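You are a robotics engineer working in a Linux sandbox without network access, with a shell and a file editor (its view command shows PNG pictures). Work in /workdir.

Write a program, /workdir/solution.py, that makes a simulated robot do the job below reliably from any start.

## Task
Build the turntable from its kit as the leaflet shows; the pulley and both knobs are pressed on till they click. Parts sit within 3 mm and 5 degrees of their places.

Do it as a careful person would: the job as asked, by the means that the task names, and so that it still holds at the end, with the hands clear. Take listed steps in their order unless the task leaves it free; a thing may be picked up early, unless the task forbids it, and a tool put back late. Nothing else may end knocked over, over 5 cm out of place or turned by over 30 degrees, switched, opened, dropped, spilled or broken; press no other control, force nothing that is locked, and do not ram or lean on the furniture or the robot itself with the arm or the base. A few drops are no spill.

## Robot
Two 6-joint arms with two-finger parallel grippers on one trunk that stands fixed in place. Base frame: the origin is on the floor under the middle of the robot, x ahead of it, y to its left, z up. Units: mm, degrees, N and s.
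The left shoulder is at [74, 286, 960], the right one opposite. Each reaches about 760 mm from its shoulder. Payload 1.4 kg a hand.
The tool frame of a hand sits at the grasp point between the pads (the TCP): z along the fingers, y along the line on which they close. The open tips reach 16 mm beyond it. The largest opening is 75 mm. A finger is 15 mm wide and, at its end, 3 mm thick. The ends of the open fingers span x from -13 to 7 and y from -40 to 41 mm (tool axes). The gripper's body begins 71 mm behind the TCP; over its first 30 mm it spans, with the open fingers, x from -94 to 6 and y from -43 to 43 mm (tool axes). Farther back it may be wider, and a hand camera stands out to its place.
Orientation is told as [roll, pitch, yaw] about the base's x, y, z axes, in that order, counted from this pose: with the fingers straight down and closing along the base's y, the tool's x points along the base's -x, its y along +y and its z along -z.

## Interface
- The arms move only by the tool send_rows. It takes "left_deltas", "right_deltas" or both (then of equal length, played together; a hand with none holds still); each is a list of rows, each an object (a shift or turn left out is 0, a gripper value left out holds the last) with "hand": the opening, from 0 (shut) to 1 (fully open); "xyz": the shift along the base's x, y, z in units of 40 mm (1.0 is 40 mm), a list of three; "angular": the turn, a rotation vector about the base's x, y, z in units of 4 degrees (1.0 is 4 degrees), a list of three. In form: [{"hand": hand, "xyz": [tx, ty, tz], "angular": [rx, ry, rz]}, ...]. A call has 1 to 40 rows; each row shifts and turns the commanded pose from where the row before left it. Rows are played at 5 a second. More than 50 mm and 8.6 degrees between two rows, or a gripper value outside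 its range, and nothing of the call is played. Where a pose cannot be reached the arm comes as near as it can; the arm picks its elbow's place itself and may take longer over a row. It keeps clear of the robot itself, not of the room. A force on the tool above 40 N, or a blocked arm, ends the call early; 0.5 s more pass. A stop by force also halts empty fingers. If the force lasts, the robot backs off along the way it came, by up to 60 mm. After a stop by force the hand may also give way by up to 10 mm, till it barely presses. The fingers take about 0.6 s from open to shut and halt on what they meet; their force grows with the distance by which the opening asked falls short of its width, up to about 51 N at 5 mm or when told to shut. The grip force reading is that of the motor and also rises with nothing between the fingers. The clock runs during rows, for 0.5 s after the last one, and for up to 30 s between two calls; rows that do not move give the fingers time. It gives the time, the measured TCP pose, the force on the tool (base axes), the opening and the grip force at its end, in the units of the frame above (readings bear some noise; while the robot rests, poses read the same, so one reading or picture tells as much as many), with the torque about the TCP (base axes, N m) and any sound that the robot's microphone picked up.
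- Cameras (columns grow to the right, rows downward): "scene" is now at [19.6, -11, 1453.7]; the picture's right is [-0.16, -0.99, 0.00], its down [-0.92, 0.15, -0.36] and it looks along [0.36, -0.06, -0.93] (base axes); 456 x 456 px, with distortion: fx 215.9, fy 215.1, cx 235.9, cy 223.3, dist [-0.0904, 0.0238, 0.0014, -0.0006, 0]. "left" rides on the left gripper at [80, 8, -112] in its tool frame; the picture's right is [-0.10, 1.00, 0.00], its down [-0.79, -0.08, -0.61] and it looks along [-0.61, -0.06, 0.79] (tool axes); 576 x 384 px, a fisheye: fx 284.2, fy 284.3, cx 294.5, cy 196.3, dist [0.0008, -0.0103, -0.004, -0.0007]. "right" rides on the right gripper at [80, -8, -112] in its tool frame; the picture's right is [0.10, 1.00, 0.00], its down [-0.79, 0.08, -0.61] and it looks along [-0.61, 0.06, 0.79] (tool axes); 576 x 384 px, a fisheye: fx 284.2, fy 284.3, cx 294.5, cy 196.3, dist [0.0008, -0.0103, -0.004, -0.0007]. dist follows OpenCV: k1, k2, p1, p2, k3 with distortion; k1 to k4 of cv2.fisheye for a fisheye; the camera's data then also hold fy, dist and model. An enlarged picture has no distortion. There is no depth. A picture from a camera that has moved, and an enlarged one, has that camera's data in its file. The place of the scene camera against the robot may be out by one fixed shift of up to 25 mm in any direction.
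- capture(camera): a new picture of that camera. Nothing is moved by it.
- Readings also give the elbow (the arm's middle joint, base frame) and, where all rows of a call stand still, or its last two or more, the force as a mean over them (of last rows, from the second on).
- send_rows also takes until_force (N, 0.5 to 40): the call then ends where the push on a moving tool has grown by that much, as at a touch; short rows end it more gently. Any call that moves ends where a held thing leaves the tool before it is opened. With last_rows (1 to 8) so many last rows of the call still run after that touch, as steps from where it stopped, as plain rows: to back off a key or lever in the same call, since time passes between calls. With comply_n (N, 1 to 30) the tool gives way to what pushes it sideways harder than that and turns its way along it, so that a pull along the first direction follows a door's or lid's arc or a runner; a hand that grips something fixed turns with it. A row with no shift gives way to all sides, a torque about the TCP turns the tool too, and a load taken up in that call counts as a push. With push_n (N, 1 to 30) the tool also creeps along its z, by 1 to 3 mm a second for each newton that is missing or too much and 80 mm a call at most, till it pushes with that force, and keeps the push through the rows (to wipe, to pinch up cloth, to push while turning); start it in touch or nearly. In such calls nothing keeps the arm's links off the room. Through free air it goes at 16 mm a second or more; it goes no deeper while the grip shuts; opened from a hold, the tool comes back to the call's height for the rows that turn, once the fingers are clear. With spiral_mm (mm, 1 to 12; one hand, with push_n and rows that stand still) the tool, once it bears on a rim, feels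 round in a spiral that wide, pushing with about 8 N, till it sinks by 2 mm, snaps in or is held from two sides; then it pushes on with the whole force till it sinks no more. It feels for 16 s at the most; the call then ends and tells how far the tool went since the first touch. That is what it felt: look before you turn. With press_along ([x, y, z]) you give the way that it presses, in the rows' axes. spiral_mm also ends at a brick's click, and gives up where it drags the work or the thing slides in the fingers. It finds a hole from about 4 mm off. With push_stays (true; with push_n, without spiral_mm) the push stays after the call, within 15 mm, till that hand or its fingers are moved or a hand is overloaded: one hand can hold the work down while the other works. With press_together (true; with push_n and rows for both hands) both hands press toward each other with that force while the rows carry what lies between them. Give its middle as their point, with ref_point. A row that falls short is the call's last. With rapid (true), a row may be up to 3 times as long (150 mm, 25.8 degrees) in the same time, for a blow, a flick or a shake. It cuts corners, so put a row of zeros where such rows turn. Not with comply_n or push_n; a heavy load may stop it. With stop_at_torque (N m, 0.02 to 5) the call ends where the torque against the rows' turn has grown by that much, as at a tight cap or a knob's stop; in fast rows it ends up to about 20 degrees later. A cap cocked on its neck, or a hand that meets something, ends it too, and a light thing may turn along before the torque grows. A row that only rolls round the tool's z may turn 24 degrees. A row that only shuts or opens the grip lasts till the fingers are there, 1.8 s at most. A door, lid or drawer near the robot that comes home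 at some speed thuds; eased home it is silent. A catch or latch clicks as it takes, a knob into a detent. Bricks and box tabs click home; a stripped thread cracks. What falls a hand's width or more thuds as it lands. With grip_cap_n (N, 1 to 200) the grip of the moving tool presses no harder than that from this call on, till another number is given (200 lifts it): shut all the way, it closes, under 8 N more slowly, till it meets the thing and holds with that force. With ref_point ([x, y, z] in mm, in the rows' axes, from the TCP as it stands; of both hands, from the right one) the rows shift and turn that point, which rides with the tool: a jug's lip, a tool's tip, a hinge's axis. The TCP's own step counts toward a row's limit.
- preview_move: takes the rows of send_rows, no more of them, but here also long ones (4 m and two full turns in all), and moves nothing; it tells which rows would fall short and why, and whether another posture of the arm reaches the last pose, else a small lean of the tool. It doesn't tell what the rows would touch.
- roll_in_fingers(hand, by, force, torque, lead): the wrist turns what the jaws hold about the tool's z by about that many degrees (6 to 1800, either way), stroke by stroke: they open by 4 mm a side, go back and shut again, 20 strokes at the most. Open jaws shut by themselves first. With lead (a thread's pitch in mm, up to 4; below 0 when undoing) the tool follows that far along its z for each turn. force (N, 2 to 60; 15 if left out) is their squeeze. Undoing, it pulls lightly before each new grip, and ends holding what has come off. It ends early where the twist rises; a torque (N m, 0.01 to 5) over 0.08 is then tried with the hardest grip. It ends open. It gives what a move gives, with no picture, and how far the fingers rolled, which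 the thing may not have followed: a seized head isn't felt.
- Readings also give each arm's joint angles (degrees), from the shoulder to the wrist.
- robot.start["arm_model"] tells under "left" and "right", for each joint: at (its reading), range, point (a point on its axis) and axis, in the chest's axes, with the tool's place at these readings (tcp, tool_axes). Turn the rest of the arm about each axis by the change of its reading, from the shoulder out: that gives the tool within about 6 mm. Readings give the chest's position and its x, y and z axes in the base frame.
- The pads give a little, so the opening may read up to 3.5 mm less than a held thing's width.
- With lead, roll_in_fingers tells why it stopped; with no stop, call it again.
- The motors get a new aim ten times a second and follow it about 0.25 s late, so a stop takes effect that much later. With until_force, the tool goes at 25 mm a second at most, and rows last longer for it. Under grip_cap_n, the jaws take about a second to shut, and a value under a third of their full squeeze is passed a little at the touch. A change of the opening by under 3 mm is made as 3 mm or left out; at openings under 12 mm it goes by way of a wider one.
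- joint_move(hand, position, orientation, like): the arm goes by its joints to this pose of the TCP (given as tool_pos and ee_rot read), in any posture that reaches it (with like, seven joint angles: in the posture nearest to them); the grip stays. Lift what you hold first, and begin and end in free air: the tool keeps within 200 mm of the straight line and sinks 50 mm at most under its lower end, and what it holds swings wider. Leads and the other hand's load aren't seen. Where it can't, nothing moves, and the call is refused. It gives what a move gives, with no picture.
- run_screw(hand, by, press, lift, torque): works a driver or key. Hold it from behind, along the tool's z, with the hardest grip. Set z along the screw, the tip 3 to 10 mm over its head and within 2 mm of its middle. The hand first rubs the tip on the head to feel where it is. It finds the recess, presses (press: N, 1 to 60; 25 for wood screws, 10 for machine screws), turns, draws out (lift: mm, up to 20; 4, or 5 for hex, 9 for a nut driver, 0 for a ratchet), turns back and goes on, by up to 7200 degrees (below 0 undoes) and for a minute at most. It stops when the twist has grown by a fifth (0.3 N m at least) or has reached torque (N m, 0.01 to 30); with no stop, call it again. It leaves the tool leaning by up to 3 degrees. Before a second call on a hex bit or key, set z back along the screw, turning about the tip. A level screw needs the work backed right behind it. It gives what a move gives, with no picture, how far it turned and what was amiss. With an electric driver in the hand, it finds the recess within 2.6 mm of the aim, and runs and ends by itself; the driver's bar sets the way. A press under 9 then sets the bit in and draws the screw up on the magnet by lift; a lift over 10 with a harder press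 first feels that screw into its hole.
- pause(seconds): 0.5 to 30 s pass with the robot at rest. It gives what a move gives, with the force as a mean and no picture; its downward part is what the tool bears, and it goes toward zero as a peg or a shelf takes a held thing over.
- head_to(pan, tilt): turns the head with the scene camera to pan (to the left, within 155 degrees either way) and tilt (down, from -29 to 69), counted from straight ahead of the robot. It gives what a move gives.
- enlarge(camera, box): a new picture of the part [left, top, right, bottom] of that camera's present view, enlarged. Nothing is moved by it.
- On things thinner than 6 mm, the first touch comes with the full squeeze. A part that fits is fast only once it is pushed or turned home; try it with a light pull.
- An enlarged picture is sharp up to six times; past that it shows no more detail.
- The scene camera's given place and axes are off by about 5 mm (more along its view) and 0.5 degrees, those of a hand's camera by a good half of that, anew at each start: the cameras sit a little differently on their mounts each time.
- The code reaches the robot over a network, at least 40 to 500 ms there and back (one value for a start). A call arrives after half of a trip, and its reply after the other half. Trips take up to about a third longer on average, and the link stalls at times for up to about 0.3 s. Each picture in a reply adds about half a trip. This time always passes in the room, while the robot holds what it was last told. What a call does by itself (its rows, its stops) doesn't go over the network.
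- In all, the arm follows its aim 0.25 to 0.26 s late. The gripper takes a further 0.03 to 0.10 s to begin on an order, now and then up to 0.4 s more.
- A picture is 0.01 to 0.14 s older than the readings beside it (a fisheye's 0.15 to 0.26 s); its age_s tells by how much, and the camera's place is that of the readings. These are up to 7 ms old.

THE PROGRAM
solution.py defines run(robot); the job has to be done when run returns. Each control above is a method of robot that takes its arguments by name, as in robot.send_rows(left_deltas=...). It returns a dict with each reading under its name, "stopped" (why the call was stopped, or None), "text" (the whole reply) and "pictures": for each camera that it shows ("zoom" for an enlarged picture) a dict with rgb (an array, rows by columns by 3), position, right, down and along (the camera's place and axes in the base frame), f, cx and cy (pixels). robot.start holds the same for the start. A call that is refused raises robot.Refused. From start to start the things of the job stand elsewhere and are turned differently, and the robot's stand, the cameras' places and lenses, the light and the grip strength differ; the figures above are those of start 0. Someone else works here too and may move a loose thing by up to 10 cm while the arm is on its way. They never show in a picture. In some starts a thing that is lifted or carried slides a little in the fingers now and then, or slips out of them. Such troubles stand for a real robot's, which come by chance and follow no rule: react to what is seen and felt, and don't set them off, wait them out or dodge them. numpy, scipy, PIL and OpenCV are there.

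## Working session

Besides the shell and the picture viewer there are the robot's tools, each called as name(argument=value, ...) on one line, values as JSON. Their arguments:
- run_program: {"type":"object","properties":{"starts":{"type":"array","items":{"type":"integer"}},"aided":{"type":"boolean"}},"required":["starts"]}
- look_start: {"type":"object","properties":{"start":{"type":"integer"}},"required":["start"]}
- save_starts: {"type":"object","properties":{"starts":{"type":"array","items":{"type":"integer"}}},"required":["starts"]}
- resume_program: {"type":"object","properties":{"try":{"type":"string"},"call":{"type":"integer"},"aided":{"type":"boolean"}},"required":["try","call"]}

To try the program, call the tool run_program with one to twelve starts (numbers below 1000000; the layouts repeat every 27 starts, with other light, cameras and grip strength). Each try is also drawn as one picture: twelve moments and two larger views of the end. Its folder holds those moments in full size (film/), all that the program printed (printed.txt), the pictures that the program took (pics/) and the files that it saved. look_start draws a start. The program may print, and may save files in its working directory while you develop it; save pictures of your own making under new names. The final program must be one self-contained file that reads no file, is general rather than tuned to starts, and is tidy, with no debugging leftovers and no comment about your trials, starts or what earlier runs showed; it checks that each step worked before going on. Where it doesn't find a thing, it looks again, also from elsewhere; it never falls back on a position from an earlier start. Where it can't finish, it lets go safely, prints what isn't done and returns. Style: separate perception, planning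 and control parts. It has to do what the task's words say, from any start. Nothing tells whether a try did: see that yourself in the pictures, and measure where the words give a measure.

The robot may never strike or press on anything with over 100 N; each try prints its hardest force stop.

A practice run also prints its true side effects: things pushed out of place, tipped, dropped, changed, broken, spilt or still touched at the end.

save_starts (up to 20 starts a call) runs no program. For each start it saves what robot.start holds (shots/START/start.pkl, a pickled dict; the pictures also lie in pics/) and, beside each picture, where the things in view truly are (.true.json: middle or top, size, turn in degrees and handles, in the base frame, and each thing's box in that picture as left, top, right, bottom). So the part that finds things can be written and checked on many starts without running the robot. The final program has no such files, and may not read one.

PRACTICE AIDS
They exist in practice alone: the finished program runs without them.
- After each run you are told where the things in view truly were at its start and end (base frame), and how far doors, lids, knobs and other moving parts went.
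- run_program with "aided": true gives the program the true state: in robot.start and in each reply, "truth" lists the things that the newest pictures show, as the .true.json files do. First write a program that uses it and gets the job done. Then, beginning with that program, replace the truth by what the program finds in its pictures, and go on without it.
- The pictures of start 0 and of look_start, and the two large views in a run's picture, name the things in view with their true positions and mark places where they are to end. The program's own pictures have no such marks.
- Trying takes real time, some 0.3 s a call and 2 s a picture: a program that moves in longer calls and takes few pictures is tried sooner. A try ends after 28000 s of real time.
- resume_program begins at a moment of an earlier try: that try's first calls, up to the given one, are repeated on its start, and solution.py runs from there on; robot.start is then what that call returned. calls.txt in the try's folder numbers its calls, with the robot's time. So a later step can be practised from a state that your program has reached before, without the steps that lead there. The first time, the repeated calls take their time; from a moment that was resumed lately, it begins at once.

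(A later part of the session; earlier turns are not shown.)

```bash
cd /workdir && cat src/h_eyes.py; cat /tmp/e.py
```

```text
# ============================================================================
# Perception: the robot's cameras, and what is known of the bench
# ============================================================================

MADE_OUT = 0.4      # the least share of a part's edges that a close-up has to bear out
LOCATED = 0.27      # the same for the edges by which a hand finds its place
PITCH_BLACK = 3.4   # a tone
GRAZING = 0.4       # a ray that falls by less than this share tells little by where it meets a level top


class Bench:
    """What is known of the things on the table."""

    def __init__(self):
        self.plinth = self.leaflet = self.trunk = None
        self.loose, self.refuted, self.lost = [], [], []
        self.fitted = {}

    def things(self, but=None):
        return [t for t in (*FIXTURES, self.leaflet, self.plinth, *self.fitted.values(), *self.loose) if t is not but]

    def obstacles(self, but=None):
        return [TABLE, BEYOND, self.trunk] + self.things(but)[1:]

    def host(self, seat):
        return self.plinth if seat.host == "plinth" else self.fitted[seat.host]

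    def place_of(self, seat, host=None):
        point = apply((host or self.host(seat)).pose, (*seat.at, 0))
        return pose(self.plinth.pose[:3, :3], (*point[:2], seat.home))

    def missing(self):
        """The kinds of the parts that are still to be fitted and whose places aren't known."""
        kinds = [seat.kind for seat in BUILD_ORDER if seat.label not in self.fitted]
        for part in self.loose:
            kinds.remove(part.name)
        return kinds

    def refute(self, part):
        """Give up a guess, unless a close look has borne it out before."""
        if not part.confirmed:
            self.loose.remove(part)
            self.refuted.append(part)

    def move_plinth(self, plinth):
        for part in self.fitted.values():
            part.pose = plinth.pose @ inverse(self.plinth.pose) @ part.pose
        self.plinth = plinth


class SceneCamera:
    """Takes stock of the whole table."""

    TILE = 0.36     # the side of an enlarged picture, as a share of the focal length

    def __init__(self, robot, bench):
        self.robot, self.bench = robot, bench
        self.base = None        # the robot's base frame in the world

    def picture(self, pan):
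        """A sharp view of the table with its pose in the world, or None where the board isn't found."""
        self.robot.head_to(pan=pan, tilt=69)
        wide = View(self.robot.capture(camera="scene")["pictures"]["scene"])
        find_board(wide)
        view = stitch([View(self.robot.enlarge(camera="scene", box=box)["pictures"]["zoom"]) for box in self._boxes(wide)])
        view.pose = wide.pose
        for _ in range(4):
            if locate_camera([view], FIXTURES, spread(4, 0.5, 10), np.zeros(3), step=10, tries=6000).score > 0.55:
                break
        fit = locate_camera([view], FIXTURES, spread(2, 0.3), np.zeros(3), step=6)
        return view if fit.score > 0.3 else None

    def _boxes(self, wide):
        corners = [(x, y, z) for x in TABLE_AREA[:, 0] for y in 1.04 * TABLE_AREA[:, 1] for z in (TABLE_Z, 40)]
        local = apply(inverse(wide.pose), corners)
        flat = local[:, :2] / local[:, 2:]
        low, high, half = flat.min(0), flat.max(0), self.TILE / 2
        counts = np.ceil((high - low) / (0.96 * self.TILE)).astype(int)
        for y, x in product(*(np.linspace(low[k] + half, high[k] - half, counts[k]) for k in (1, 0))):
            sides = wide.pixels_of(np.array([(x - half, y, 1), (x, y - half, 1), (x + half, y, 1), (x, y + half, 1)]))
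            yield np.clip(sides[range(4), [0, 1, 0, 1]], 0, (wide.width, wide.height) * 2).tolist()

    def survey(self, pan=0):
        """Find the plinth and the loose parts anew; returns whether the plinth was found."""
        bench, view = self.bench, self.picture(pan)
        search = view and Search(view)
        plinth = search and search.plinth(bench.plinth, bench.fitted.values())
        if not plinth:
            return False
        seen = view.pose @ inverse(view.told)
        upright = turn(Z, yaw_of(seen))
        self.base = pose(upright, -upright @ (*inverse(seen)[:2, 3], BOARD_HEIGHT))
        self.eye = view.eye
        self.view = view  # DEV
        bench.move_plinth(plinth)
        bench.leaflet = find_leaflet(view)
        before, bench.loose = bench.loose, []
        in_holder = Thing(SHAPES["rest"], pose(turn(Z, 90), (*REST_HOLDER, 0)), "rest")
        bench.loose = search.parts(bench.missing(), bench.things(), before + [in_holder], bench.refuted)
        bench.lost = [part for part in before if all(norm(part.middle - found.middle) > 15 for found in bench.loose)]
        return True


class HandCamera:
    """Finds where a hand truly is, and measures parts from close by."""

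    def __init__(self, robot, arm, bench):
        self.robot, self.arm, self.bench = robot, arm, bench
        self.mount = inverse(arm.read) @ View(robot.start["pictures"][arm.side]).told
        self.wide = None

    def calibrate(self, doubt):
        """Find how the camera sits on the hand, by the open fingers."""
        self._capture()
        views = [self.wide, self.close_up(apply(self.arm.hand, (0, 0, -5)), 55)]
        for view in views:
            view.pose, view.covered = self.mount, None
        fingers = Thing(finger_edges(self.arm.gap), np.eye(4), "fingers")
        if locate_camera(views, [fingers], spread(doubt, 0.2), np.array([5, 0, 14]), step=1.5, tries=4000).score > 0.5:
            self.mount = self.wide.pose

    def locate(self, tries=1500):
        """Correct the arm's model by the board and the plinth; returns how well they fit the picture."""
        arm, bench = self.arm, self.bench
        landmarks = [*FIXTURES, bench.plinth, *(part for part in bench.fitted.values() if part.name != "tone arm")]
        self._capture()
        others = [thing for thing in bench.things() if thing not in landmarks]
        doubt, pivot = arm.model.doubt(arm.posture), arm.hand[:3, 3]
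        fit = Fit([self.wide], landmarks, 1.3 * doubt, others, pivot, tries=tries, step=4)
        bold = Fit([self.wide], landmarks, 3.5 * doubt, others, pivot, tries=12000, step=4)
        if bold.score > fit.score + 0.03:
            fit = bold
        self.before = arm.hand  # DEV
        if fit.score >= LOCATED:
            variance = 2 * fit.error + np.diag([0.1, 0.1, 0.1, 0.02, 0.02, 0.02]) ** 2
            arm.model.learn(arm.posture, inverse(fit.motion) @ arm.hand, variance)
        self._place(self.wide)
        return fit.score

    def close_up(self, point, radius):
        """An enlarged view of what lies within the radius of a point."""
        wide = self.wide
        half = np.clip(wide.focal[0] * np.arctan(radius / norm(point - wide.eye)), 48, 150)
        middle = np.clip(wide.project(point), half, (wide.width - half, wide.height - half))
        box = np.concatenate([middle - half, middle + half]).tolist()
        return self._place(View(self.robot.enlarge(camera=self.arm.side, box=box)["pictures"]["zoom"]))

    def search(self, spot, radius):
        """Look for the missing parts round a spot."""
        bench, area = self.bench, spot[:2] + np.array([[-radius], [radius]])
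        search = Search(self.close_up(spot, radius + 15), area)
        bench.loose += search.parts(bench.missing(), bench.things(), (), bench.refuted)

    def inspect(self, part):
        """Make sure of a loose part whose pose is roughly known, and correct it; returns whether it is there."""
        views, others = self._views_of(part, 22), self.bench.things(part)
        guesses = [righted(part)] if part.pose[2, 2] > 0.99 else [righted(part), part]
        depth = np.concatenate([6 * unit(part.middle - part.seen_from), np.zeros(3)])
        fits = [refit(views, guess, np.column_stack([pose_doubt(guess, 2, 100 / part.shape.radius), depth]), others,
                      tries=3000) for guess in guesses]
        score, found = best_of(fits)
        if len(views) == 1 and (score < 0.6 or found.pose[2, 2] < 0.99):
            guess = Search(views[0]).weigh_all_ways(found if score > 0.3 else part, others)[1]
            fits += [refit(views, guess, pose_doubt(guess, shift, 40 / part.shape.radius), others, tries=3000)
                     for shift in (1, 3)]
        score, found = best_of((score - 0.1 * leans_on_nothing(found), found) for score, found in fits)
        if score < 0.35:
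            return False
        part.pose = found.pose
        part.confirmed = self.track(part, views) and not mistaken(views[-1], part, others)
        return part.confirmed

    def track(self, part, views=None):
        """Follow up a loose part whose pose is nearly known; returns whether it is there."""
        views, others = views or self._views_of(part, 12), self.bench.things(part)
        score, found = refit(views, part, pose_doubt(part, 1, 30 / part.shape.radius), others)
        ray = unit(found.middle - self.wide.eye)
        at_rest = settled(found, ray)
        if at_rest:
            doubt = pose_doubt(at_rest, 0.6, 0.5)
            if ray[2] < -GRAZING:
                doubt[2] = 0
            if at_rest.pose[2, 2] > 0.999:
                doubt[3:5] = 0
            rest_score, at_rest = refit(views, at_rest, doubt, others)
            if rest_score > score - 0.08 - 0.03 * max(0, at_rest.bottom - found.bottom - 2) - 0.1 * self.is_hidden(part):
                score, found = rest_score, at_rest
        if score > MADE_OUT:
            part.pose = found.pose
        return score > MADE_OUT

    def is_hidden(self, part):
        """Whether most of a part lies behind other things."""
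        shown, whole = (Outline(self.wide, [part], others, 1).points for others in (self.bench.things(part), ()))
        return len(shown) < 0.35 * len(whole)

    def measure_held(self):
        """Find how the held part sits in the fingers; returns whether it was made out."""
        arm, part = self.arm, self.arm.part
        views = self._views_of(part, 8)
        score, found = self._fit_held(views, np.zeros(3), 1)
        swivels = [angle * arm.hand[:3, 1] for angle in (0, 15, -15, 30, -30)]
        if part.name == "tone arm":
            swivels[1:1] = [angle * part.pose[:3, 2] for angle in (16, -16)]
        for swivel in swivels:
            slid = self._fit_held(views, swivel, 5)
            if slid[0] > score + 0.04:
                score, found = slid
            if score > 0.55:
                break
        self.score = score  # DEV
        if score > MADE_OUT:
            part.pose, arm.held = found.pose, inverse(arm.hand) @ found.pose
        return score > MADE_OUT

    def _fit_held(self, views, swivel, looseness):
        """Depth is hard to see, so a slide along the line of sight counts only as far as one across it shows."""
        arm, part = self.arm, self.arm.part
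        pivot, closing, others = apply(arm.hand, PINCH), arm.hand[:3, 1], self.bench.things(part)
        doubt = np.kron(np.eye(2), arm.hand[:3, :3]) * (0.6, 0.4, 0.6, 0.6, 1.2, 0.6)

        def slide_of(thing):
            return apply(thing.pose @ inverse(arm.gripped), PINCH) - pivot

        guess = part.moved(twist(np.concatenate([-(slide_of(part) @ closing) * closing, swivel]), pivot))
        spin = np.concatenate([np.zeros(3), 1.4 * (looseness - 1) * (part.name == "tone arm") * part.pose[:3, 2]])
        loose = np.column_stack([doubt * ((looseness, 1) * 3), spin])
        score, found = refit(views, guess, loose, others, pivot=pivot, tries=800 * looseness)
        slide, ray = slide_of(found), unit(pivot - self.wide.eye)
        limit = 0.5 + 1.6 * norm(np.cross(slide, ray))
        excess = (slide @ ray - np.clip(slide @ ray, -limit, limit)) * ray
        if excess.any():
            fit = refit(views, found.moved(pose(None, -excess)), across(doubt, ray), others, pivot=pivot, tries=500)
            if fit[0] > score - 0.15:
                return fit
        return score, found

    def find_seat(self, seat):
        """The pose that a part has in its seat, by the pin or hole as it now stands; None if that isn't there."""
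        host = self.bench.host(seat)
        point = self.bench.place_of(seat)[:3, 3] + (seat.entry - seat.home - 4) * Z
        score, found = refit([self.close_up(point, 28)], host, spread(0.7, 0, 0.4), self.bench.things(host), pivot=point)
        if score > MADE_OUT:
            return self.bench.place_of(seat, found)
        plinth = self.bench.plinth
        support = Outline(self.wide, [plinth], self.bench.things(plinth), 4).support()
        return self.bench.place_of(seat) if support.sum() >= 0.25 * len(support) else None

    def measure_fitted(self, part):
        """How well a part that has been let go in its seat is made out, and the part as it is seen."""
        doubt = spread(1.2, 30 / part.shape.radius, 2.5, 0.7 * (part.name in SYMMETRY))
        return refit(self._views_of(part, 8), part, doubt, self.bench.things(part), tries=4000)

    def _views_of(self, part, margin):
        if part.shape.radius > 60:
            return [self.wide, self.close_up(apply(part.pose, 8 * Z), 35 + margin)]
        return [self.close_up(part.middle, part.shape.radius + margin)]

    def _capture(self):
        self.wide = self._place(View(self.robot.capture(camera=self.arm.side)["pictures"][self.arm.side]))

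    def _place(self, view):
        arm, gap = self.arm, self.arm.gap
        if arm.part:
            arm.part.pose = arm.hand @ arm.held
        view.pose = arm.hand @ self.mount
        view.covered = lambda seen, points: fingers_hide(gap, self.mount[:3, 3],
                                                         apply(self.mount @ inverse(seen.pose), points))
        return view


def refit(views, thing, doubt, others, **options):
    """How well a thing fits the views at its best pose nearby, and the thing there.

    Edges that would run through pitch-black parts of a picture count less against it.
    """
    others = [other for other in others if other.shape is not BOARD or thing.bottom < -4]
    fit = Fit(views, [thing], doubt, others, slack=1.5, **options)
    if not fit.score:
        return 0.0, thing
    lit = np.concatenate([sample(o.view.tone, o.pixels).max(1) > PITCH_BLACK for o in fit.outlines if len(o.pixels)])
    return fit.support.sum() / max(np.maximum(fit.support, 0.35 + 0.65 * lit).sum(), 30), thing.moved(fit.motion)


def mistaken(view, part, others):
    """Whether a part of another kind suits the view clearly better, by its edges and colours."""
    search, merits = Search(view), {}
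    for kind in LOOK_ALIKE if part.name in LOOK_ALIKE else ():
        guess = Thing(SHAPES[kind], part.pose, kind)
        merits[kind] = search.weigh(guess.moved(pose(None, part.middle - guess.middle)), others, ())[0]
    mistaken.scores = merits  # DEV
    return any(merit > max(merits[part.name] + 0.1, 0.45) for merit in merits.values())


def settled(thing, ray):
    """The thing at rest on the table, the board or the plinth if it nearly is so, else None.

    It is moved there along the ray by which it is seen, unless that only grazes the top.
    """
    if angle_between(thing.pose[:3, 2], Z) < 8:
        thing = righted(thing)
    points = apply(thing.pose, thing.shape.skin)
    foot = points[points[:, 2] < thing.bottom + 0.5].mean(0)
    levels = (0, DECK_Z) if (np.abs(foot[:2]) < BOARD_HALF).all() else (TABLE_Z, DECK_Z)
    rise = min((level - thing.bottom for level in levels), key=abs)
    if not -6 < rise < 12:
        return None
    return thing.moved(pose(None, rise * ray / ray[2])) if ray[2] < -GRAZING else thing
exec(open('tools/ed.py').read())
cut('i','@cache\ndef grips_for','@cache\ndef equal_turns','''@cache
def grips_for(kind, skew=0, shy=0):
    """Poses of the hand in a part's frame. Thin parts that lie are taken with the very tips.

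    Makeshift grips close askew to the part by some degrees, or stay some millimetres shy of the full depth.
    """
    pitches = list(range(-70, 76, 5))
    if SHAPES[kind].radius < 60 and kind not in TWO_SIDED:
        pitches += [sign * pitch for sign in (1, -1) for pitch in (*range(80, 180, 10), 125, 135, 145)]
    grips = []
    for width, place, (low, high), heights, bearings, penalty in HOLDS[kind]:
        for height, bearing, pitch in product(heights, bearings, pitches):
            rotation = turn(Z, bearing) @ turn(X, skew) @ turn(Y, -pitch) @ FINGERS_DOWN
            for inset in (0, 3) if width <= 16 and kind not in SYMMETRY and 30 <= abs(pitch) <= 150 else (0,):
                point = np.array([*place, height if abs(pitch) <= 90 else low + high - height], float)
                point -= inset * np.sign(pitch) * turn(Z, bearing)[:, 0] + shy * rotation[:, 2]
                cost = penalty + 0.3 * max(0, height + 6 - high) + 0.02 * height + 0.3 * inset
                grips.append((pose(rotation, point - rotation @ PINCH), width, cost + abs(skew) + shy * (3 + 3 * inset)))
    poses, widths, costs = (np.array(column, float) for column in zip(*grips))
    return Grips(poses, widths, costs + crowding(poses, widths + LEAST_OPENING, [Thing(SHAPES[kind], np.eye(4))]))


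''')
cut('i','    def first_leg','    def next_place','''    def first_leg(self, part, hands, inertia):
        """How to pick the part up where it is; the inertia is the cost of turning a hand from how it is now."""
        places = np.array([part.pose] + [upended(part).pose] * (self.kind in TWO_SIDED))
        ways = [(self.grips, self._table(places, self.turns, self.grips, LIFT))]
        if ways[0][1].min() > AWKWARD:
            makeshifts = [grips_for(self.kind, skew, shy) for skew in range(-30, 31, 6) for shy in (0, 2, 4)]
            ways = [(grips, self._table(places, self.turns, grips, LIFT, LAX)) for grips in makeshifts]
        easiest = np.min([table for _, table in ways], (0, 1, -1))
        while self._worth_more_stops((easiest + self.onward).min()) and np.isfinite(easiest.min()):
            self._add_stops()
        return min((self._best_leg(places, *way, hands, inertia) for way in ways), key=lambda leg: leg.cost)

''')
sub('i','''    def _worth_more_stops(self''','''    def _best_leg(self, places, grips, table, hands, inertia):
        poses, totals = self.turns[None] @ grips.poses[:, None], table + self.onward[..., None]
        for k, side in enumerate(self.models):
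            change = np.abs(places[:, None, None] @ poses - hands[side])[..., :3, :3].max((-1, -2))
            totals[:, k] += inertia * np.minimum(1, 3 * change) ** 2
        place, side, grip, step = np.unravel_index(totals.argmin(), totals.shape)
        return Leg(totals.min(), list(self.models)[side], places[place], poses[grip, step], grips.widths[grip])

    def _worth_more_stops(self''')
sub('i','self.stroke if seat else LIFT, 0.4)','self.stroke if seat else LIFT, LAX)')
sub('i','''crowding(hands[some], widths + LEAST_OPENING, self.obstacles, strict),''','''crowding(hands[some], widths + LEAST_OPENING * (1 + strict) / 2, self.obstacles, strict),''')
cut('i','        if grips is self.grips:','    @staticmethod\n    def _cheapest','''        for leg in self.failed:
            unlike = np.linalg.norm(grips.poses[grip, 2, :3] - leg.grip[2, :3], axis=1)
            costs[list(self.models).index(leg.side)] += 0.5 + 1.5 * np.exp(-(unlike / 0.3) ** 2)
        return costs.reshape(-1, *shape).swapaxes(0, 1)

''')
sub('i','STOP_COST = 6.0\n','''STOP_COST = 6.0
AWKWARD = 25.0                          # the cost of a grip from which on makeshift ones are thought of
LAX = 0.4                               # the share of the usual room that will do where there is little choice
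''')
```

```bash
cd /workdir && cat src/f_arm.py; cat src/a_geometry.py
```

```text
# ============================================================================
# The robot's build. A posture is six angles (degrees): the arm's bearing,
# shoulder, elbow, wrist pitch, wrist swing and roll.
# ============================================================================

SHOULDER_OFFSET, UPPER_ARM, FOREARM, WRIST_LINK = 20.0, 264.0, 252.2, 74.0
STRAIGHT_ELBOW = 13.8
WRIST_TO_TCP = np.array([44.0, 0.0, 166.4])
JOINT_LIMITS = np.array([[-140, 140], [-60, 110], [STRAIGHT_ELBOW, 160], [-88, 88], [-88, 88], [-118, 118]], float)
JOINT_STIFFNESS = np.array([400.0, 400, 400, 20, 20, 20])      # N m for each radian
ARM_ROOTS = {"left": (60, 300, 0), "right": (60, -300, 0)}      # from the chest
TRUNK = Shape([block((316, 830), -300, -75, "black"),
               *[rod(90, -80, 50, "black", at=root[:2]) for root in ARM_ROOTS.values()]])


class Kinematics:
    """Postures and tool poses of an arm whose first axis stands upright through the root."""

    def __init__(self, root):
        self.root = np.array(root, float)

    def chain(self, posture):
        """A point on each joint's axis, these axes, and the tool's pose."""
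        a, s, e, p, w, r = np.moveaxis(np.radians(posture), -1, 0)[..., None]
        out, side = np.cos(a) * X + np.sin(a) * Y, np.cos(a) * Y - np.sin(a) * X

        def leaning(angle):
            return np.sin(angle) * out + np.cos(angle) * Z

        shoulder = self.root + SHOULDER_OFFSET * out
        elbow = shoulder + UPPER_ARM * leaning(s)
        knuckle = elbow + FOREARM * leaning(s + e - np.radians(STRAIGHT_ELBOW))
        link, inward = leaning(s + e + p), leaning(s + e + p + np.pi / 2)
        wrist = knuckle + WRIST_LINK * link
        z = np.cos(w) * link + np.sin(w) * side
        x = np.cos(r) * inward + np.sin(r) * np.cross(z, inward)
        tool = np.zeros(z.shape[:-1] + (4, 4))
        tool[..., :3, :] = np.stack([x, np.cross(z, x), z, wrist + WRIST_TO_TCP[0] * x + WRIST_TO_TCP[2] * z], -1)
        tool[..., 3, 3] = 1
        points = np.stack([self.root + 0 * z, shoulder, elbow, knuckle, wrist, wrist], -2)
        return points, np.stack([Z + 0 * z, side, side, side, -inward, z], -2), tool

    def tool(self, posture):
        return self.chain(posture)[2]

    def posture(self, tool):
        """The postures for tool poses; the elbow is straight where they are too far off."""
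        x, z = tool[..., :3, 0], tool[..., :3, 2]
        wrist = tool[..., :3, 3] - WRIST_TO_TCP[0] * x - WRIST_TO_TCP[2] * z - self.root
        out = unit(wrist * (1, 1, 0))
        side = np.cross(Z, out)
        swing = (z * side).sum(-1)
        link = unit(z - swing[..., None] * side)
        inward = np.cross(side, link)
        knuckle = wrist - WRIST_LINK * link
        ahead, up = (knuckle * out).sum(-1) - SHOULDER_OFFSET, knuckle[..., 2]
        cosine = (ahead ** 2 + up ** 2 - UPPER_ARM ** 2 - FOREARM ** 2) / (2 * UPPER_ARM * FOREARM)
        bend = np.arccos(np.clip(cosine, -1, 1))
        shoulder = np.arctan2(ahead, up) - np.arctan2(FOREARM * np.sin(bend), UPPER_ARM + FOREARM * np.cos(bend))
        elbow = bend + np.radians(STRAIGHT_ELBOW)
        pitch = np.arctan2((link * out).sum(-1), link[..., 2]) - shoulder - elbow
        roll = np.arctan2((x * np.cross(z, inward)).sum(-1), (x * inward).sum(-1))
        angles = [np.arctan2(out[..., 1], out[..., 0]), shoulder, elbow, pitch, np.arcsin(np.clip(swing, -1, 1)), roll]
        return wrap(np.degrees(np.stack(angles, -1)))


class ArmModel:
    """Where a hand truly is in the world for a given reading; a Kalman filter learns it from the hand's pictures.

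    The state holds four twists or postures: the errors of the root, of the joints and of the tool, and the
    joints' play, which is forgotten as the arm moves on.
    """

    PLAY = np.array([1.1, 1.1, 1.1, 0.3, 0.3, 0.3])
    PRIOR = np.concatenate([[12, 12, 12, 0.7, 0.7, 0.5], [1, 1, 1, 2, 2, 2], [3, 3, 3, 0.4, 0.4, 0.4], PLAY])

    def __init__(self, root):
        self.kinematics = Kinematics(root)
        self.base = np.eye(4)
        self.forget()

    def forget(self):
        self.state, self.variance = np.zeros(24), np.diag(self.PRIOR ** 2)

    def _errors(self):
        root, joints, tool, play = self.state.reshape(4, 6)
        return self.base @ twist(root, self.kinematics.root), joints, twist(tool + play, np.zeros(3))

    @property
    def root(self):
        return apply(self._errors()[0], self.kinematics.root)

    def hand_at(self, posture):
        root, joints, tool = self._errors()
        return root @ self.kinematics.tool(posture + joints) @ tool

    def posture_for(self, hands):
        """The postures to command for hand poses, and the angle that each has to spare (0 or less: out of reach)."""
        root, joints, tool = self._errors()
        true = self.kinematics.posture(inverse(root) @ hands @ inverse(tool))
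        posture = true - joints
        spare = np.minimum(posture - JOINT_LIMITS[:, 0], JOINT_LIMITS[:, 1] - posture).min(-1)
        bend = np.minimum(true[..., 2], posture[..., 2]) - STRAIGHT_ELBOW
        within = np.clip(posture, JOINT_LIMITS[:, 0] + (1, 1, -10, 1, 1, 1), JOINT_LIMITS[:, 1] - 1)
        return within, np.minimum(spare, 0.4 * bend)

    def pushing(self, hand, point, force):
        """The pose to aim at so that a hand that is held at its pose pushes straight down on a point."""
        posture = self.posture_for(hand)[0]
        shifts, axes = np.split(self._slopes(posture)[:, 6:12].T, 2, 1)
        levers = (np.degrees(shifts) + np.cross(axes, point - hand[:3, 3]))[:, 2] / 1000
        return self.hand_at(posture - np.degrees(force * levers / JOINT_STIFFNESS))

    def travel(self, distance, strain):
        """Take in that the hand has moved that far, and that the force on it has changed by that much."""
        kept = np.concatenate([np.ones(18), np.full(6, np.exp(-distance / 80))])
        share = max(1 - kept[-1] ** 2, 0.3) + (strain / 8) ** 2
        fresh = np.concatenate([np.zeros(18), share * self.PLAY ** 2])
        self.state, self.variance = self.state * kept, self.variance * np.outer(kept, kept) + np.diag(fresh)

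    def _slopes(self, posture):
        """How the hand shifts and turns with each entry of the state."""
        root, joints, _ = self._errors()
        hand = self.hand_at(posture)
        points, axes, _ = self.kinematics.chain(posture + joints)
        points, axes = apply(root, np.vstack([points[[0, 0, 0]], points])), np.vstack([np.eye(3), axes]) @ root[:3, :3].T
        turns = np.hstack([np.radians(np.cross(axes, hand[:3, 3] - points)), axes]).T
        own = np.kron(np.eye(2), hand[:3, :3])
        return np.hstack([np.vstack([root[:3, :3], np.zeros((3, 3))]), turns, own, own])

    def doubt(self, posture):
        slopes = self._slopes(posture)
        return np.linalg.cholesky(slopes @ self.variance @ slopes.T)

    def learn(self, posture, seen, variance):
        """Take in that the hand was seen at a pose, with that variance."""
        before = self.state
        for _ in range(3):
            slopes, hand = self._slopes(posture), self.hand_at(posture)
            miss = np.concatenate([(seen - hand)[:3, 3], np.degrees(turn_vector(seen[:3, :3] @ hand[:3, :3].T))])
            gain = self.variance @ slopes.T @ np.linalg.inv(slopes @ self.variance @ slopes.T + variance)
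            self.state = before + gain @ (miss + slopes @ (self.state - before))
        self.variance = self.variance - gain @ slopes @ self.variance
        self.variance = (self.variance + self.variance.T) / 2


FULL_GAP = 75.0
FINGER_FRONT = 6.5
# Sections through a finger: z, the x of its back, and how far its inner and outer faces lie from the pad.
FINGER = np.array([[16.5, -6.5, 0, 3.2], [-11, -34, 1.9, 7.6], [-36, -60, 3.6, 18.3], [-51, -94, 4.6, 25],
                   [-71, -94, 5, 26]])
# Balls round the gripper's body, its motor and its camera: x, y, z, radius.
GRIPPER_BALLS = np.array([*[(x, y, -76, 18) for x in (-10, -44, -78) for y in (-26, 0, 26)],
                          (-44, 0, -110, 30), (-44, 0, -140, 30), (-44, 0, -170, 38),
                          *[(x, 0, -128, 10) for x in (0, 20, 40, 60)], (90, -9, -125, 17), (90, 9, -125, 17)], float)


def make_hand_balls():
    """Balls round the shut hand, and the side to which each moves as it opens."""
    balls = [(*ball, 0) for ball in GRIPPER_BALLS]
    for z in (14.9, 10, 3, -4, -11, -21, -33, -46, -60):
        back, inner, outer = (np.interp(-z, -FINGER[:, 0], FINGER[:, k]) for k in (1, 2, 3))
        radius = (outer - inner) / 2
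        balls += [(x, side * (inner + radius), z, radius, side) for side in (-1, 1)
                  for x in np.linspace(FINGER_FRONT - 0.6 * radius, back + 1.4 * radius, 3)]
    balls = np.array(balls)
    return balls[:, :3], balls[:, 3], balls[:, 4]


HAND_BALLS, HAND_RADII, HAND_SIDES = make_hand_balls()


def finger_edges(gap):
    """The edges of the fingers that their hand's camera sees well."""
    runs = [((5.7, 3.3, 13.5), (5.7, 7.6, -11)), ((5.7, 8.3, -13), (5.7, 19.5, -40)),
            ((5.7, 1.5, 16.3), (5.7, 2.3, 16.3)), ((5.7, -0.1, 14.5), (-6.7, -0.1, 14.5)),
            ((-6.7, -0.1, 14.5), (-44.3, 2.4, -22))]
    borders = [(np.array(run) + Y * gap / 2) * (1, side, 1) for run in runs for side in (-1, 1)]
    return Shape([rod(0.01, 0, 0.01, "black", rims=NEITHER)], borders)


@cache
def finger_faces(gap):
    """The planes that bound the convex pieces of both fingers, and their rail."""
    pieces = [[(x, side * (gap / 2 + y), z) for z, back, inner, outer in FINGER[k:k + 2]
               for x in (FINGER_FRONT, back) for y in (inner, outer + 0.5)] for k in range(3) for side in (-1, 1)]
    pieces.append([(x, y, z) for x in (-94, 6) for y in (-60, 60) for z in (-53, -92)])
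    return [ConvexHull(corners).equations for corners in pieces]


def fingers_hide(gap, eye, points):
    """Which points, given in the hand's frame, the fingers hide from the eye."""
    hidden = np.zeros(len(points), bool)
    for faces in finger_faces(round(gap)):
        rates = (points - eye) @ faces[:, :3].T
        shares = (0.6 - faces[:, :3] @ eye - faces[:, 3]) / np.where(rates == 0, 1e-9, rates)
        hidden |= np.where(rates < 0, shares, 0).max(1) < np.where(rates >= 0, shares, 1).min(1)
    return hidden
import re
from collections import namedtuple
from functools import cache, cached_property
from itertools import chain, product

import cv2
import numpy as np
from scipy.spatial import ConvexHull
from scipy.spatial.transform import Rotation

# ============================================================================
# Geometry. A pose is a 4 x 4 matrix; lengths are in mm.
# ============================================================================

X, Y, Z = np.eye(3)


def unit(v):
    v = np.asarray(v, float)
    return v / np.maximum(np.linalg.norm(v, axis=-1, keepdims=True), 1e-12)


def norm(v):
    return float(np.linalg.norm(v))


def best_of(entries):
    """The entry whose first item is the greatest."""
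    return max(entries, key=lambda entry: entry[0])


def turn(axis, degrees):
    """Rotation matrix about an axis."""
    return cv2.Rodrigues(unit(axis) * np.radians(degrees))[0]


def turn_by(vector):
    """Rotation matrix of a rotation vector (radians)."""
    return cv2.Rodrigues(np.asarray(vector, float))[0]


def turn_vector(rotation):
    return Rotation.from_matrix(rotation).as_rotvec()


def angle_of(rotation):
    return float(np.degrees(np.arccos(np.clip((np.trace(rotation[:3, :3]) - 1) / 2, -1, 1))))


def angle_between(a, b):
    return float(np.degrees(np.arccos(np.clip(unit(a) @ unit(b), -1, 1))))


def align(a, b):
    """The least rotation that takes direction a to direction b."""
    axis = np.cross(unit(a), unit(b))
    if norm(axis) < 1e-9:
        axis = np.cross(a, X if abs(unit(a)[0]) < 0.9 else Y)
    return turn(axis, angle_between(a, b))


def pose(rotation=None, position=(0, 0, 0)):
    result = np.eye(4)
    if rotation is not None:
        result[:3, :3] = rotation
    result[:3, 3] = position
    return result


def inverse(p):
    result = np.zeros_like(p)
    result[..., :3, :3] = np.swapaxes(p[..., :3, :3], -1, -2)
    result[..., :3, 3] = -(result[..., :3, :3] @ p[..., :3, 3:])[..., 0]
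    result[..., 3, 3] = 1
    return result


def apply(p, points):
    return np.asarray(points, float) @ p[:3, :3].T + p[:3, 3]


def shifted(p, shift):
    result = p.copy()
    result[..., :3, 3] += shift
    return result


def turned_about(p, rotation, point):
    """Pose p after a rotation about a point."""
    return pose(rotation, point - rotation @ point) @ p


def between(a, b, share):
    """The pose that lies the given share of the way from a to b."""
    rotation = turn_by(turn_vector(b[:3, :3] @ a[:3, :3].T) * share) @ a[:3, :3]
    return pose(rotation, a[:3, 3] + (b[:3, 3] - a[:3, 3]) * share)


def yaw_of(p):
    return float(np.degrees(np.arctan2(p[1, 0], p[0, 0])))


def wrap(degrees, period=360):
    return (degrees + period / 2) % period - period / 2


FINGERS_DOWN = np.diag([-1.0, 1.0, -1.0])
```

```bash
cd /workdir && cat src/c_shapes.py | sed -n 95,196p; cat src/d_kit.py; grep -n "def twist" -A6 src/e_fit.py; cat exp/dev.py | head -120
```

```text
        if abs(level) >= reach:
            return []
        runs = []
        for side in (-1, 1):
            angle = np.arctan2(eye[1], eye[0]) + side * np.arccos(level / reach)
            out = np.array([np.cos(angle), np.sin(angle), 0])
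            runs.append(line_run(out * low - c * Z, out * high + c * Z, spacing))
        return runs


def line_run(a, b, spacing):
    a, b = np.array(a, float), np.array(b, float)
    count = max(1, int(round(norm(b - a) / spacing)))
    return a + np.outer((np.arange(count) + 0.5) / count, b - a), np.tile(unit(b - a), (count, 1))


def circle_run(radius, height, spacing):
    angles = np.linspace(0, 2 * np.pi, max(10, int(2 * np.pi * radius / spacing)), endpoint=False)
    c, s = np.cos(angles), np.sin(angles)
    return np.stack([radius * c, radius * s, 0 * c + height], 1), np.stack([-s, c, 0 * c], 1)


def rod(width, low, high, material, top=None, at=(0, 0), holes=(), rims=(True, True), frame=np.eye(4), fillet=0.0):
    """An upright rod; with top, a cone that ends with that width; with fillet, its upper rim is rounded."""
    radii = (width / 2, (width if top is None else top) / 2)
    half = (min(radii), min(radii), (high - low) / 2)
    return Solid(frame @ pose(None, (*at, (low + high) / 2)), half, material, radii, holes, rims, fillet)


def block(size, low, high, material, at=(0, 0), holes=(), rims=(True, True), frame=np.eye(4)):
    half = (size[0] / 2, size[1] / 2, (high - low) / 2)
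    return Solid(frame @ pose(None, (*at, (low + high) / 2)), half, material, None, holes, rims)


def bore(width, low, high, at=(0, 0), rims=(True, True)):
    return rod(width, low, high, None, at=at, rims=rims)


TOP, BOTTOM, NEITHER = (False, True), (True, False), (False, False)


class Shape:
    """Solids, and the borders and thin bright lines that are printed on them."""

    def __init__(self, solids, borders=(), lines=()):
        self.solids, self.borders, self.lines = solids, borders, lines
        self.skin = np.concatenate([apply(s.frame, self.rim_points(s)) for s in solids])
        self.core = np.concatenate([apply(s.frame, np.multiply(self.rim_points(s), share))
                                    for s in solids for share in (0.1, 0.7)])
        self.middle = (self.skin.min(0) + self.skin.max(0)) / 2
        self.radius = float(np.linalg.norm(self.skin - self.middle, axis=1).max())

    @cached_property
    def hull(self):
        """Points all over the shape, so close together that no pin passes between them."""
        points = np.concatenate([run[0] for solid in self.solids for run in solid.edges(900 * (X + Z), 8)])
        if self.radius > 60:
            points = np.vstack([points, lattice(self.skin.min(0)[:2], self.skin.max(0)[:2], 14).reshape(-1, 3)])
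        points = points[self.distance(points) < 3]
        return points[np.unique(np.rint(points / 5), axis=0, return_index=True)[1]]

    @staticmethod
    def rim_points(solid):
        a, b, c = solid.half
        if solid.radii is None:
            return [(x, y, z) for x in (-a, a) for y in (-b, b) for z in (-c, c)]
        return np.concatenate([circle_run(r, z, np.pi * r / 8.01)[0] for r, z in zip(solid.radii, (-c, c))])

    def distance(self, points):
        return np.min([solid.distance(points) for solid in self.solids], 0)

    def hides(self, eye, points, grow=-0.06):
        reach = np.linalg.norm(points - eye, axis=1)
        rays = (points - eye) / reach[:, None]
        along = rays @ (self.middle - eye)
        near = np.flatnonzero(norm(self.middle - eye) ** 2 - along ** 2 < (self.radius + 2) ** 2)
        hidden = np.zeros(len(points), bool)
        for solid in self.solids if len(near) else ():
            hidden[near] |= solid.first_hit(eye, rays[near], grow)[0] < reach[near]
        return hidden

    def edges(self, eye, spacing):
        """Points and tangents of the edges that show from the eye, and which of them are thin lines."""
        runs = [run for solid in self.solids for run in solid.edges(eye, spacing)]
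        runs += [line_run(a, b, spacing) for a, b in self.borders]
        steps = sum(len(run[0]) for run in runs)
        runs += [line_run(a, b, 2 * spacing) for a, b in self.lines]
        points, tangents = (np.concatenate(column) for column in zip(*runs))
        shown = ~self.hides(eye, points)
        return points[shown], tangents[shown], (np.arange(len(points)) >= steps)[shown]

    def faces(self, eye, count):
        """About that many points of the surface that shows from the eye, and their materials."""
        rng = np.random.default_rng(0)
        sizes = np.array([np.prod(np.sort(solid.half)[1:]) for solid in self.solids])
        aims = [apply(solid.frame, rng.uniform(-1, 1, (int(n), 3)) * solid.half)
                for solid, n in zip(self.solids, np.ceil(3 * count * sizes / sizes.sum()))]
        rays = unit(rng.permutation(np.concatenate(aims)) - eye)
        reach, in_hole = (np.array(column) for column in zip(*[s.first_hit(eye, rays, -0.7) for s in self.solids]))
        first = reach.argmin(0)
        keep = np.flatnonzero(np.isfinite(reach.min(0)) & ~in_hole[first, np.arange(len(rays))])[:count]
        return eye + rays[keep] * reach.min(0)[keep, None], [self.solids[k].material for k in first[keep]]


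# ============================================================================
# The kit. The world frame lies in the middle of the kit board's top, with x
# away from the robot. A part's frame lies at its foot, with z along its axis.
# ============================================================================

BOARD_HALF = np.array([190.0, 440.0])
TABLE_Z = -9.0
DECK_SIZE = (300, 230)
DECK_Z = 40.0       # the top of the plinth
SOCKET_Z = 22.0     # the floor of its holes

CENTRE_HOLE, MOTOR_HOLE, PILLAR_HOLE, REST_HOLE = (-35, -12), (-110, 85), (108, 62), (108, -20)
TONE_SHAFT, VOLUME_SHAFT, IDLER_POST = (-128, -92), (72, -92), (-107, 60)
PILLAR_HOLDER, REST_HOLDER, SPINDLE_HOLDER = (15, -200), (15, -270), (-130, -270)
TAIL_PIN = (0, 31)


def pin(width, low, high, chamfer, tip, at=(0, 0)):
    return [rod(width, low, high - chamfer, "steel", at=at, rims=BOTTOM),
            rod(width, high - chamfer, high, "steel", top=tip, at=at, rims=TOP)]


def peg(width, high, material):
    return [rod(width - 3, 0, 1.5, material, top=width, rims=BOTTOM), rod(width, 1.5, high, material)]


def sleeve(width, high, socket, material):
    return rod(width, 0, high, material, holes=[bore(socket, 0, high - 1, rims=BOTTOM)])


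def make_board():
    x, y = BOARD_HALF - 6
    corners = [(-x, -y, 0), (x, -y, 0), (x, y, 0), (-x, y, 0)]
    grid = [((-x, k, 0), (x, k, 0)) for k in range(-400, 401, 50)]
    grid += [((k, -y, 0), (k, y, 0)) for k in range(-150, 151, 50)]
    return Shape([block(2 * BOARD_HALF, TABLE_Z, -1, "pine", rims=TOP)],
                 [(corners[k - 1], corners[k]) for k in range(4)], grid)


def make_plinth():
    holes = [bore(width, SOCKET_Z, DECK_Z, at, TOP)
             for width, at in ((23, CENTRE_HOLE), (33, MOTOR_HOLE), (17, PILLAR_HOLE))]
    holes.append(block((17, 11.2), SOCKET_Z, DECK_Z, None, REST_HOLE, rims=TOP))
    solids = [block(DECK_SIZE, 10, DECK_Z, "wood", holes=holes, rims=TOP)]
    for at in (TONE_SHAFT, VOLUME_SHAFT):
        solids += [rod(14, DECK_Z, 41.7, "steel", at=at), *pin(5.9, 41.7, 52, 2.1, 3.6, at)]
    return Shape(solids + [rod(11.9, DECK_Z, 58, "brass", at=IDLER_POST), *pin(6, 58, 76.2, 3, 3, IDLER_POST)])


BOARD = make_board()
PLINTH = make_plinth()
HOLDERS = Shape([
    block((36, 36), 0, 18, "pine", PILLAR_HOLDER, [bore(17.8, 0, 18, PILLAR_HOLDER, TOP)]),
    block((30, 36), 0, 18, "pine", REST_HOLDER, [block((11.8, 17.8), 0, 18, None, REST_HOLDER, rims=TOP)]),
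    block((36, 36), 0, 24, "pine", SPINDLE_HOLDER, [bore(9.6, 0, 24, SPINDLE_HOLDER, TOP)])])

SHAPES = {
    "bearing": Shape([*peg(22, 18, "brass"), rod(32, 18, 30, "brass", holes=[bore(8.5, 18, 30, rims=TOP)])]),
    "motor": Shape([*peg(32, 30, "blue"), rod(28.7, 30, 33.6, "steel"), *pin(5, 33.6, 46, 1.5, 3.2)]),
    "spindle": Shape([rod(7.9, 0, 21.2, "steel"), rod(27.9, 21.2, 25, "steel"), *pin(6.9, 25, 68, 3.4, 3.5)]),
    "pulley": Shape([sleeve(16, 13.8, 5.7, "brass"), rod(15.4, 13.8, 17, "brass", rims=TOP)]),
    "knob": Shape([sleeve(24, 11.8, 6.7, "cream"), rod(24, 11.8, 16, "cream", rims=NEITHER, fillet=1.5)]),
    "idler": Shape([rod(32, 0, 11, "green", holes=[bore(6.8, 0, 11)])]),
    "platter": Shape([rod(170, 0, 14, "steel", holes=[bore(151.4, 0, 14)]),
                      rod(30, 0, 14, "steel", holes=[bore(7.8, 0, 14)]),
                      *[block((66, 12), 0, 13.4, "steel", (44, 0), frame=pose(turn(Z, 90 * k))) for k in range(4)]]),
    "mat": Shape([rod(164, 0, 3, "cork", holes=[bore(8, 0, 3, rims=BOTTOM)]),
                  rod(38, 3, 15, "red", holes=[bore(8, 3, 15, rims=TOP)])]),
    "rest": Shape([block((16, 10), 0, 18, "black"), block((22, 14), 18, 56, "black"),
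                   *[block((5, 14), 56, 68, "black", (x, 0), rims=TOP) for x in (-8.5, 8.5)]]),
    "pillar": Shape([*peg(16, 18, "steel"), rod(28, 18, 52, "steel"), *pin(8, 52, 74, 3, 4.1)]),
    "tone arm": Shape([rod(24, 0, 18, "black", holes=[bore(8.7, 0, 18)]),
                       rod(9, -130, -11.5, "steel", frame=pose(turn(X, -90), (0, 0, 8.8))),
                       block((16, 30), 0, 6.5, "black", (0, 26)), *pin(6, 6.5, 24.3, 3, 3, TAIL_PIN),
                       block((17.5, 38), 10.5, 14.5, "black", (0, -149)),
                       block((13.5, 22), 0, 10.5, "red", (0, -153)),
                       block((15.5, 5), 12.5, 14.5, "black", (16.5, -154))]),
    "weight": Shape([rod(48, 0, 8, "black", holes=[bore(8, 0, 8, rims=BOTTOM)]),
                     rod(29.8, 8, 26.2, "black", rims=BOTTOM, fillet=2.4)]),
    "ring": Shape([rod(26, 0, 14, "grey", holes=[bore(6.8, 0, 14)])]),
}

SYMMETRY = {"platter": 90, "rest": 180, "tone arm": 360}        # the other parts are round
TWO_SIDED = ("idler", "ring", "platter")
LOOK_ALIKE = ("bearing", "motor", "pulley", "knob", "idler", "weight", "ring")
LYING_TILT = {"bearing": 73, "spindle": 104, "weight": 117}     # the other parts lie level

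# A seat: where on its host a part goes, the heights of the part's foot when it is home and when it first
# touches, whether it clicks, and a neighbour that it only just gets past.
Seat = namedtuple("Seat", "label kind host at home entry clicks passes", defaults=[False, None])
BUILD_ORDER = [
    Seat("bearing", "bearing", "plinth", CENTRE_HOLE, 22, 40),
    Seat("motor", "motor", "plinth", MOTOR_HOLE, 22, 40),
    Seat("spindle", "spindle", "bearing", (0, 0), 30.8, 52),
    Seat("pulley", "pulley", "motor", (0, 0), 55.8, 68, True),
    Seat("tone knob", "knob", "plinth", TONE_SHAFT, 41.7, 52, True),
    Seat("volume knob", "knob", "plinth", VOLUME_SHAFT, 41.7, 52, True),
    Seat("idler", "idler", "plinth", IDLER_POST, 58, 76),
    Seat("platter", "platter", "spindle", (0, 0), 56, 99, passes="idler"),
    Seat("mat", "mat", "spindle", (0, 0), 70, 99),
    Seat("rest", "rest", "plinth", REST_HOLE, 22, 40),
    Seat("pillar", "pillar", "plinth", PILLAR_HOLE, 22, 40),
    Seat("tone arm", "tone arm", "pillar", (0, 0), 74, 96),
    Seat("weight", "weight", "spindle", (0, 0), 85, 99),
    Seat("ring", "ring", "tone arm", TAIL_PIN, 80.5, 98.3),
]

LEAFLET_LEAN = pose(turn(Y, 25))
LEAFLET = Shape([block((4, 424), 0, 300, "paper", (2, 0), frame=LEAFLET_LEAN)])

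# Brightness, red less green, and green less blue, in logarithms against the board's green.
COLOURS = {
    "black": ((-2.4, -0.5), (0.02, 0.18), (-0.32, -0.1)),
    "blue": ((-2.0, 0.2), (-0.6, -0.03), (-0.8, -0.32)),
    "brass": ((-1.6, 0.9), (0.08, 0.8), (0.42, 1.2)),
    "cork": ((-0.5, 0.7), (0.18, 0.42), (0.08, 0.33)),
    "cream": ((0.05, 1.2), (0.03, 0.17), (-0.26, -0.02)),
    "green": ((-1.8, 0.6), (-0.7, -0.22), (0.05, 0.45)),
    "grey": ((-1.8, 1.0), (0.02, 0.14), (-0.32, -0.12)),
    "red": ((-2.0, 0.6), (0.5, 1.8), (-0.35, 0.1)),
    "steel": ((-1.0, 1.2), (0.0, 0.14), (-0.33, -0.12)),
    "wood": ((-0.6, 0.5), (0.2, 0.45), (-0.14, 0.1)),
    "gleaming brass": ((0.45, 1.4), (0.03, 0.25), (-0.05, 0.6)),
}
MIRRORING = ("steel", "grey", "brass")
91:def twist(values, pivot):
92-    """The motion for a shift (mm) and a turn (degrees) about a pivot."""
93-    return shifted(turned_about(np.eye(4), turn_by(np.radians(values[3:])), pivot), values[:3])
94-
95-
96-def spread(shift, tilt, lift=None, spin=None, axes=np.eye(3)):
97-    """How far a pose may be off (mm, degrees); lift and spin are along and about the third of the axes."""


# ---- development wrapper ----
import pickle, time, traceback, sys
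np.set_printoptions(precision=1, suppress=True, linewidth=200)
class Log:
    def __init__(self, robot):
        self.r=robot; self.start=robot.start; self.Refused=robot.Refused; self.log=[('start',{},self.strip(robot.start))]; self.last=robot.start
    def strip(self, r):
        r=dict(r); r['pictures']={c:{k:v for k,v in p.items() if k!='rgb'} for c,p in r.get('pictures',{}).items()}; return r
    def __getattr__(self, n):
        def f(**k):
            r=getattr(self.r,n)(**k); self.log.append((n,k,self.strip(r)))
            for c,p in r.get('pictures',{}).items(): p['id']=(len(self.log)-1,c)
            if 'left_tool_pos' in r: self.last=r
            extra={a:b for a,b in r.items() if a not in self.start and 'mean' not in a and 'allow a turn' not in a and a not in('truth','stops so far') and 'stopped in' not in a}
            if r['stopped'] or 'heard' in r or (extra and n=='send_rows'): say('!!',(r['stopped'] or '')[:75],*extra.values())
            return r
        return f
LOG=None; FITS=[]; STACK=[]; MARK=[0]
def say(*a): print('%4d %4.0f'%(len(LOG.log)-1,LOG.last['clock']),*a,flush=True)
def wrap_method(cls,name,after=None):
    inner=getattr(cls,name)
    def f(self,*a,**k):
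        STACK.append(name); n=len(FITS); t=time.process_time()
        try: r=inner(self,*a,**k)
        finally: STACK.pop()
        if after: after(self,r,FITS[n:],time.process_time()-t,*a)
        return r
    setattr(cls,name,f)
_vi=View.__init__
def _view(self,p): _vi(self,p); self.id=p.get('id')
View.__init__=_view
_fi=Fit.__init__
def _fit(self,views,things,doubt,others=(),pivot=None,**k):
    _fi(self,views,things,doubt,others,pivot,**k)
    if 'survey' not in STACK and 'search' not in STACK and 'mistaken' not in STACK and CAM:
        c=CAM[0]
        FITS.append(dict(n=len(FITS),what=STACK[-1] if STACK else '',stack=list(STACK),views=[(v.id,v.pose) for v in views],things=[(t.name,t.pose) for t in things],others=[(t.name,t.pose) for t in others],doubt=doubt,pivot=pivot,k=k,motion=self.motion,score=self.score,count=self.count,error=self.error,gap=c.arm.gap,mount=c.mount,side=c.arm.side,hand=c.arm.hand))
Fit.__init__=_fit
CAM=[]
wrap_method(HandCamera,'_place',lambda s,*a: CAM.__setitem__(slice(None),[s]))
def sc(F): return '#%d '%F[0]['n']+','.join('%.2f'%f['score'] for f in F)+'/%d'%F[-1]['count'] if F else ''
def tl(p): return '%s t%.1f'%(p[:3,3],angle_between(p[:3,2],Z))
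def hd(h): return '%s ax%s'%(h[:3,3],np.degrees([np.arctan2(h[0,2],-h[2,2]),np.arcsin(h[1,2])]))
wrap_method(SceneCamera,'survey',lambda s,r,F,t,*a: say('survey',r,'%.0fs'%t,tl(s.bench.plinth.pose),'%.1f'%yaw_of(s.bench.plinth.pose),'; '.join('%s %s t%.0f %.2f'%(p.name,p.middle.round().astype(int),angle_between(p.pose[:3,2],Z),getattr(p,'merit',0)) for p in s.bench.loose),'MISSING',s.bench.missing()) if r else say('survey failed'))
wrap_method(HandCamera,'calibrate',lambda s,r,F,t,*a: say('  mount',sc(F),s.mount[:3,3]))
wrap_method(HandCamera,'locate',lambda s,r,F,t,*a: say('    loc',sc(F),s.arm.hand[:3,3],'d',(s.arm.hand-s.before)[:3,3],'%.1f'%angle_of(s.arm.hand@inverse(s.before)),'F',s.arm.force,'gap',s.arm.gap))
wrap_method(HandCamera,'inspect',lambda s,r,F,t,p,*a: say('  inspect',r,sc(F),p.name,tl(p.pose)))
wrap_method(HandCamera,'track',lambda s,r,F,t,p,*a: say('    track',r,sc(F),tl(p.pose),'free',tl(F[0]['motion']@F[0]['things'][0][1])))
wrap_method(HandCamera,'measure_held',lambda s,r,F,t,*a: say('    held',sc(F),hd(s.arm.held),'at',tl(s.arm.part.pose)))
wrap_method(HandCamera,'find_seat',lambda s,r,F,t,seat: r is not None and say('  seat',sc(F),r[:3,3],(r-s.bench.place_of(seat))[:2,3]))
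wrap_method(HandCamera,'measure_fitted')
wrap_method(Router,'first_leg',lambda s,r,F,t,w,*a: say('  leg',s.kind,r.side,hd(inverse(r.grip)),'lean %.0f'%angle_between((r.part@r.grip)[:3,2],-Z),'cost %.1f'%r.cost,'b',s.breadth,'%.1fs'%t))
wrap_method(Router,'next_place',lambda s,r,F,t,side,held,*a: say('  next',r[0] is not None and tl(r[0])+' lean %.0f'%angle_between((r[0]@inverse(held))[:3,2],-Z),r[1],'%.1fs'%t))
def _lack(s,r,F,t,*a):
    if s.lack>1:
        c=s.info[2]; o=min(s.obstacles,key=lambda o:o.distance(c[None])[0]); say('  travel','lack' if o is BEYOND or s.lack<6 else 'LACK','%.1f'%s.lack,o.name,*s.info)
wrap_method(Pathfinder,'across',_lack); wrap_method(Hand,'travel')
wrap_method(Hand,'_line_up',lambda s,r,F,t,w: say('  lined',(s.arm.part.pose-w)[:3,3],np.degrees(turn_vector((s.arm.part.pose@inverse(w))[:3,:3])),len([f for f in F if f['what']=='locate'])))
wrap_method(Hand,'_lower',lambda s,r,F,t,w,h,*a: say('  lower to %.1f at'%(h-w[2,3]),(s.arm.part.pose-w)[:3,3],np.degrees(turn_vector((s.arm.part.pose@inverse(w))[:3,:3])),'F',s.arm.force,'CLICK' if s.robot.clicked else ''))
wrap_method(Hand,'_press',lambda s,r,F,t,w,f,*a: say('  press',f,'F',s.arm.force,'over',(s.arm.read-s.arm.aim)[:3,3],'at',(s.arm.part.pose-w)[:3,3],'CLICK' if s.robot.clicked else ''))
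wrap_method(Hand,'check_fit',lambda s,r,F,t,p,w,*a: say('  check',p.name,r,sc([f for f in F if f['what']!='locate']),(p.pose-w)[:3,3],'%.1f'%angle_of(p.pose@inverse(w))))
wrap_method(HandCamera,'search',lambda s,r,F,t,spot,*a: say('  SEARCH',spot,'%.0fs'%t,'; '.join('%s %s t%.0f %.2f'%(p.name,p.middle.round().astype(int),angle_between(p.pose[:3,2],Z),p.merit) for p in s.bench.loose if norm(p.seen_from-s.wide.eye)<1),'MISSING',s.bench.missing()))
_mi=mistaken
def mistaken(v,p,o):
    STACK.append('mistaken'); r=_mi(v,p,o); STACK.pop(); S=mistaken.scores
    if S: say('  kinds','MISTAKEN' if r else '',p.name,'%.2f'%S[p.name],'%s %.2f'%max([i for i in S.items() if i[0]!=p.name],key=lambda i:i[1]))
    return r
wrap_method(Hand,'insert',lambda s,r,F,t,seat,*a: r or say('  RETRY',seat.label))
wrap_method(Arm,'grip',lambda s,r,F,t,*a: say('  grip',s.gap,LOG.last[s.side+'_gripper_force'],hd(s.held)))
for _n in ('pick','set_down','approach'): wrap_method(Hand,_n)
_se=Setback.__init__
def _setback(s,*a): Exception.__init__(s,*a); say('SETBACK',*a)
Setback.__init__=_setback
_run=run
def run(robot):
    global LOG
    LOG=Log(robot); t=time.process_time()
    try: _run(LOG)
    except Exception: traceback.print_exc(file=sys.stdout)
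    finally:
        pickle.dump((LOG.log,FITS),open('log.pkl','wb'))
        say('cpu %.0f'%(time.process_time()-t)); print(' '*3000)
```

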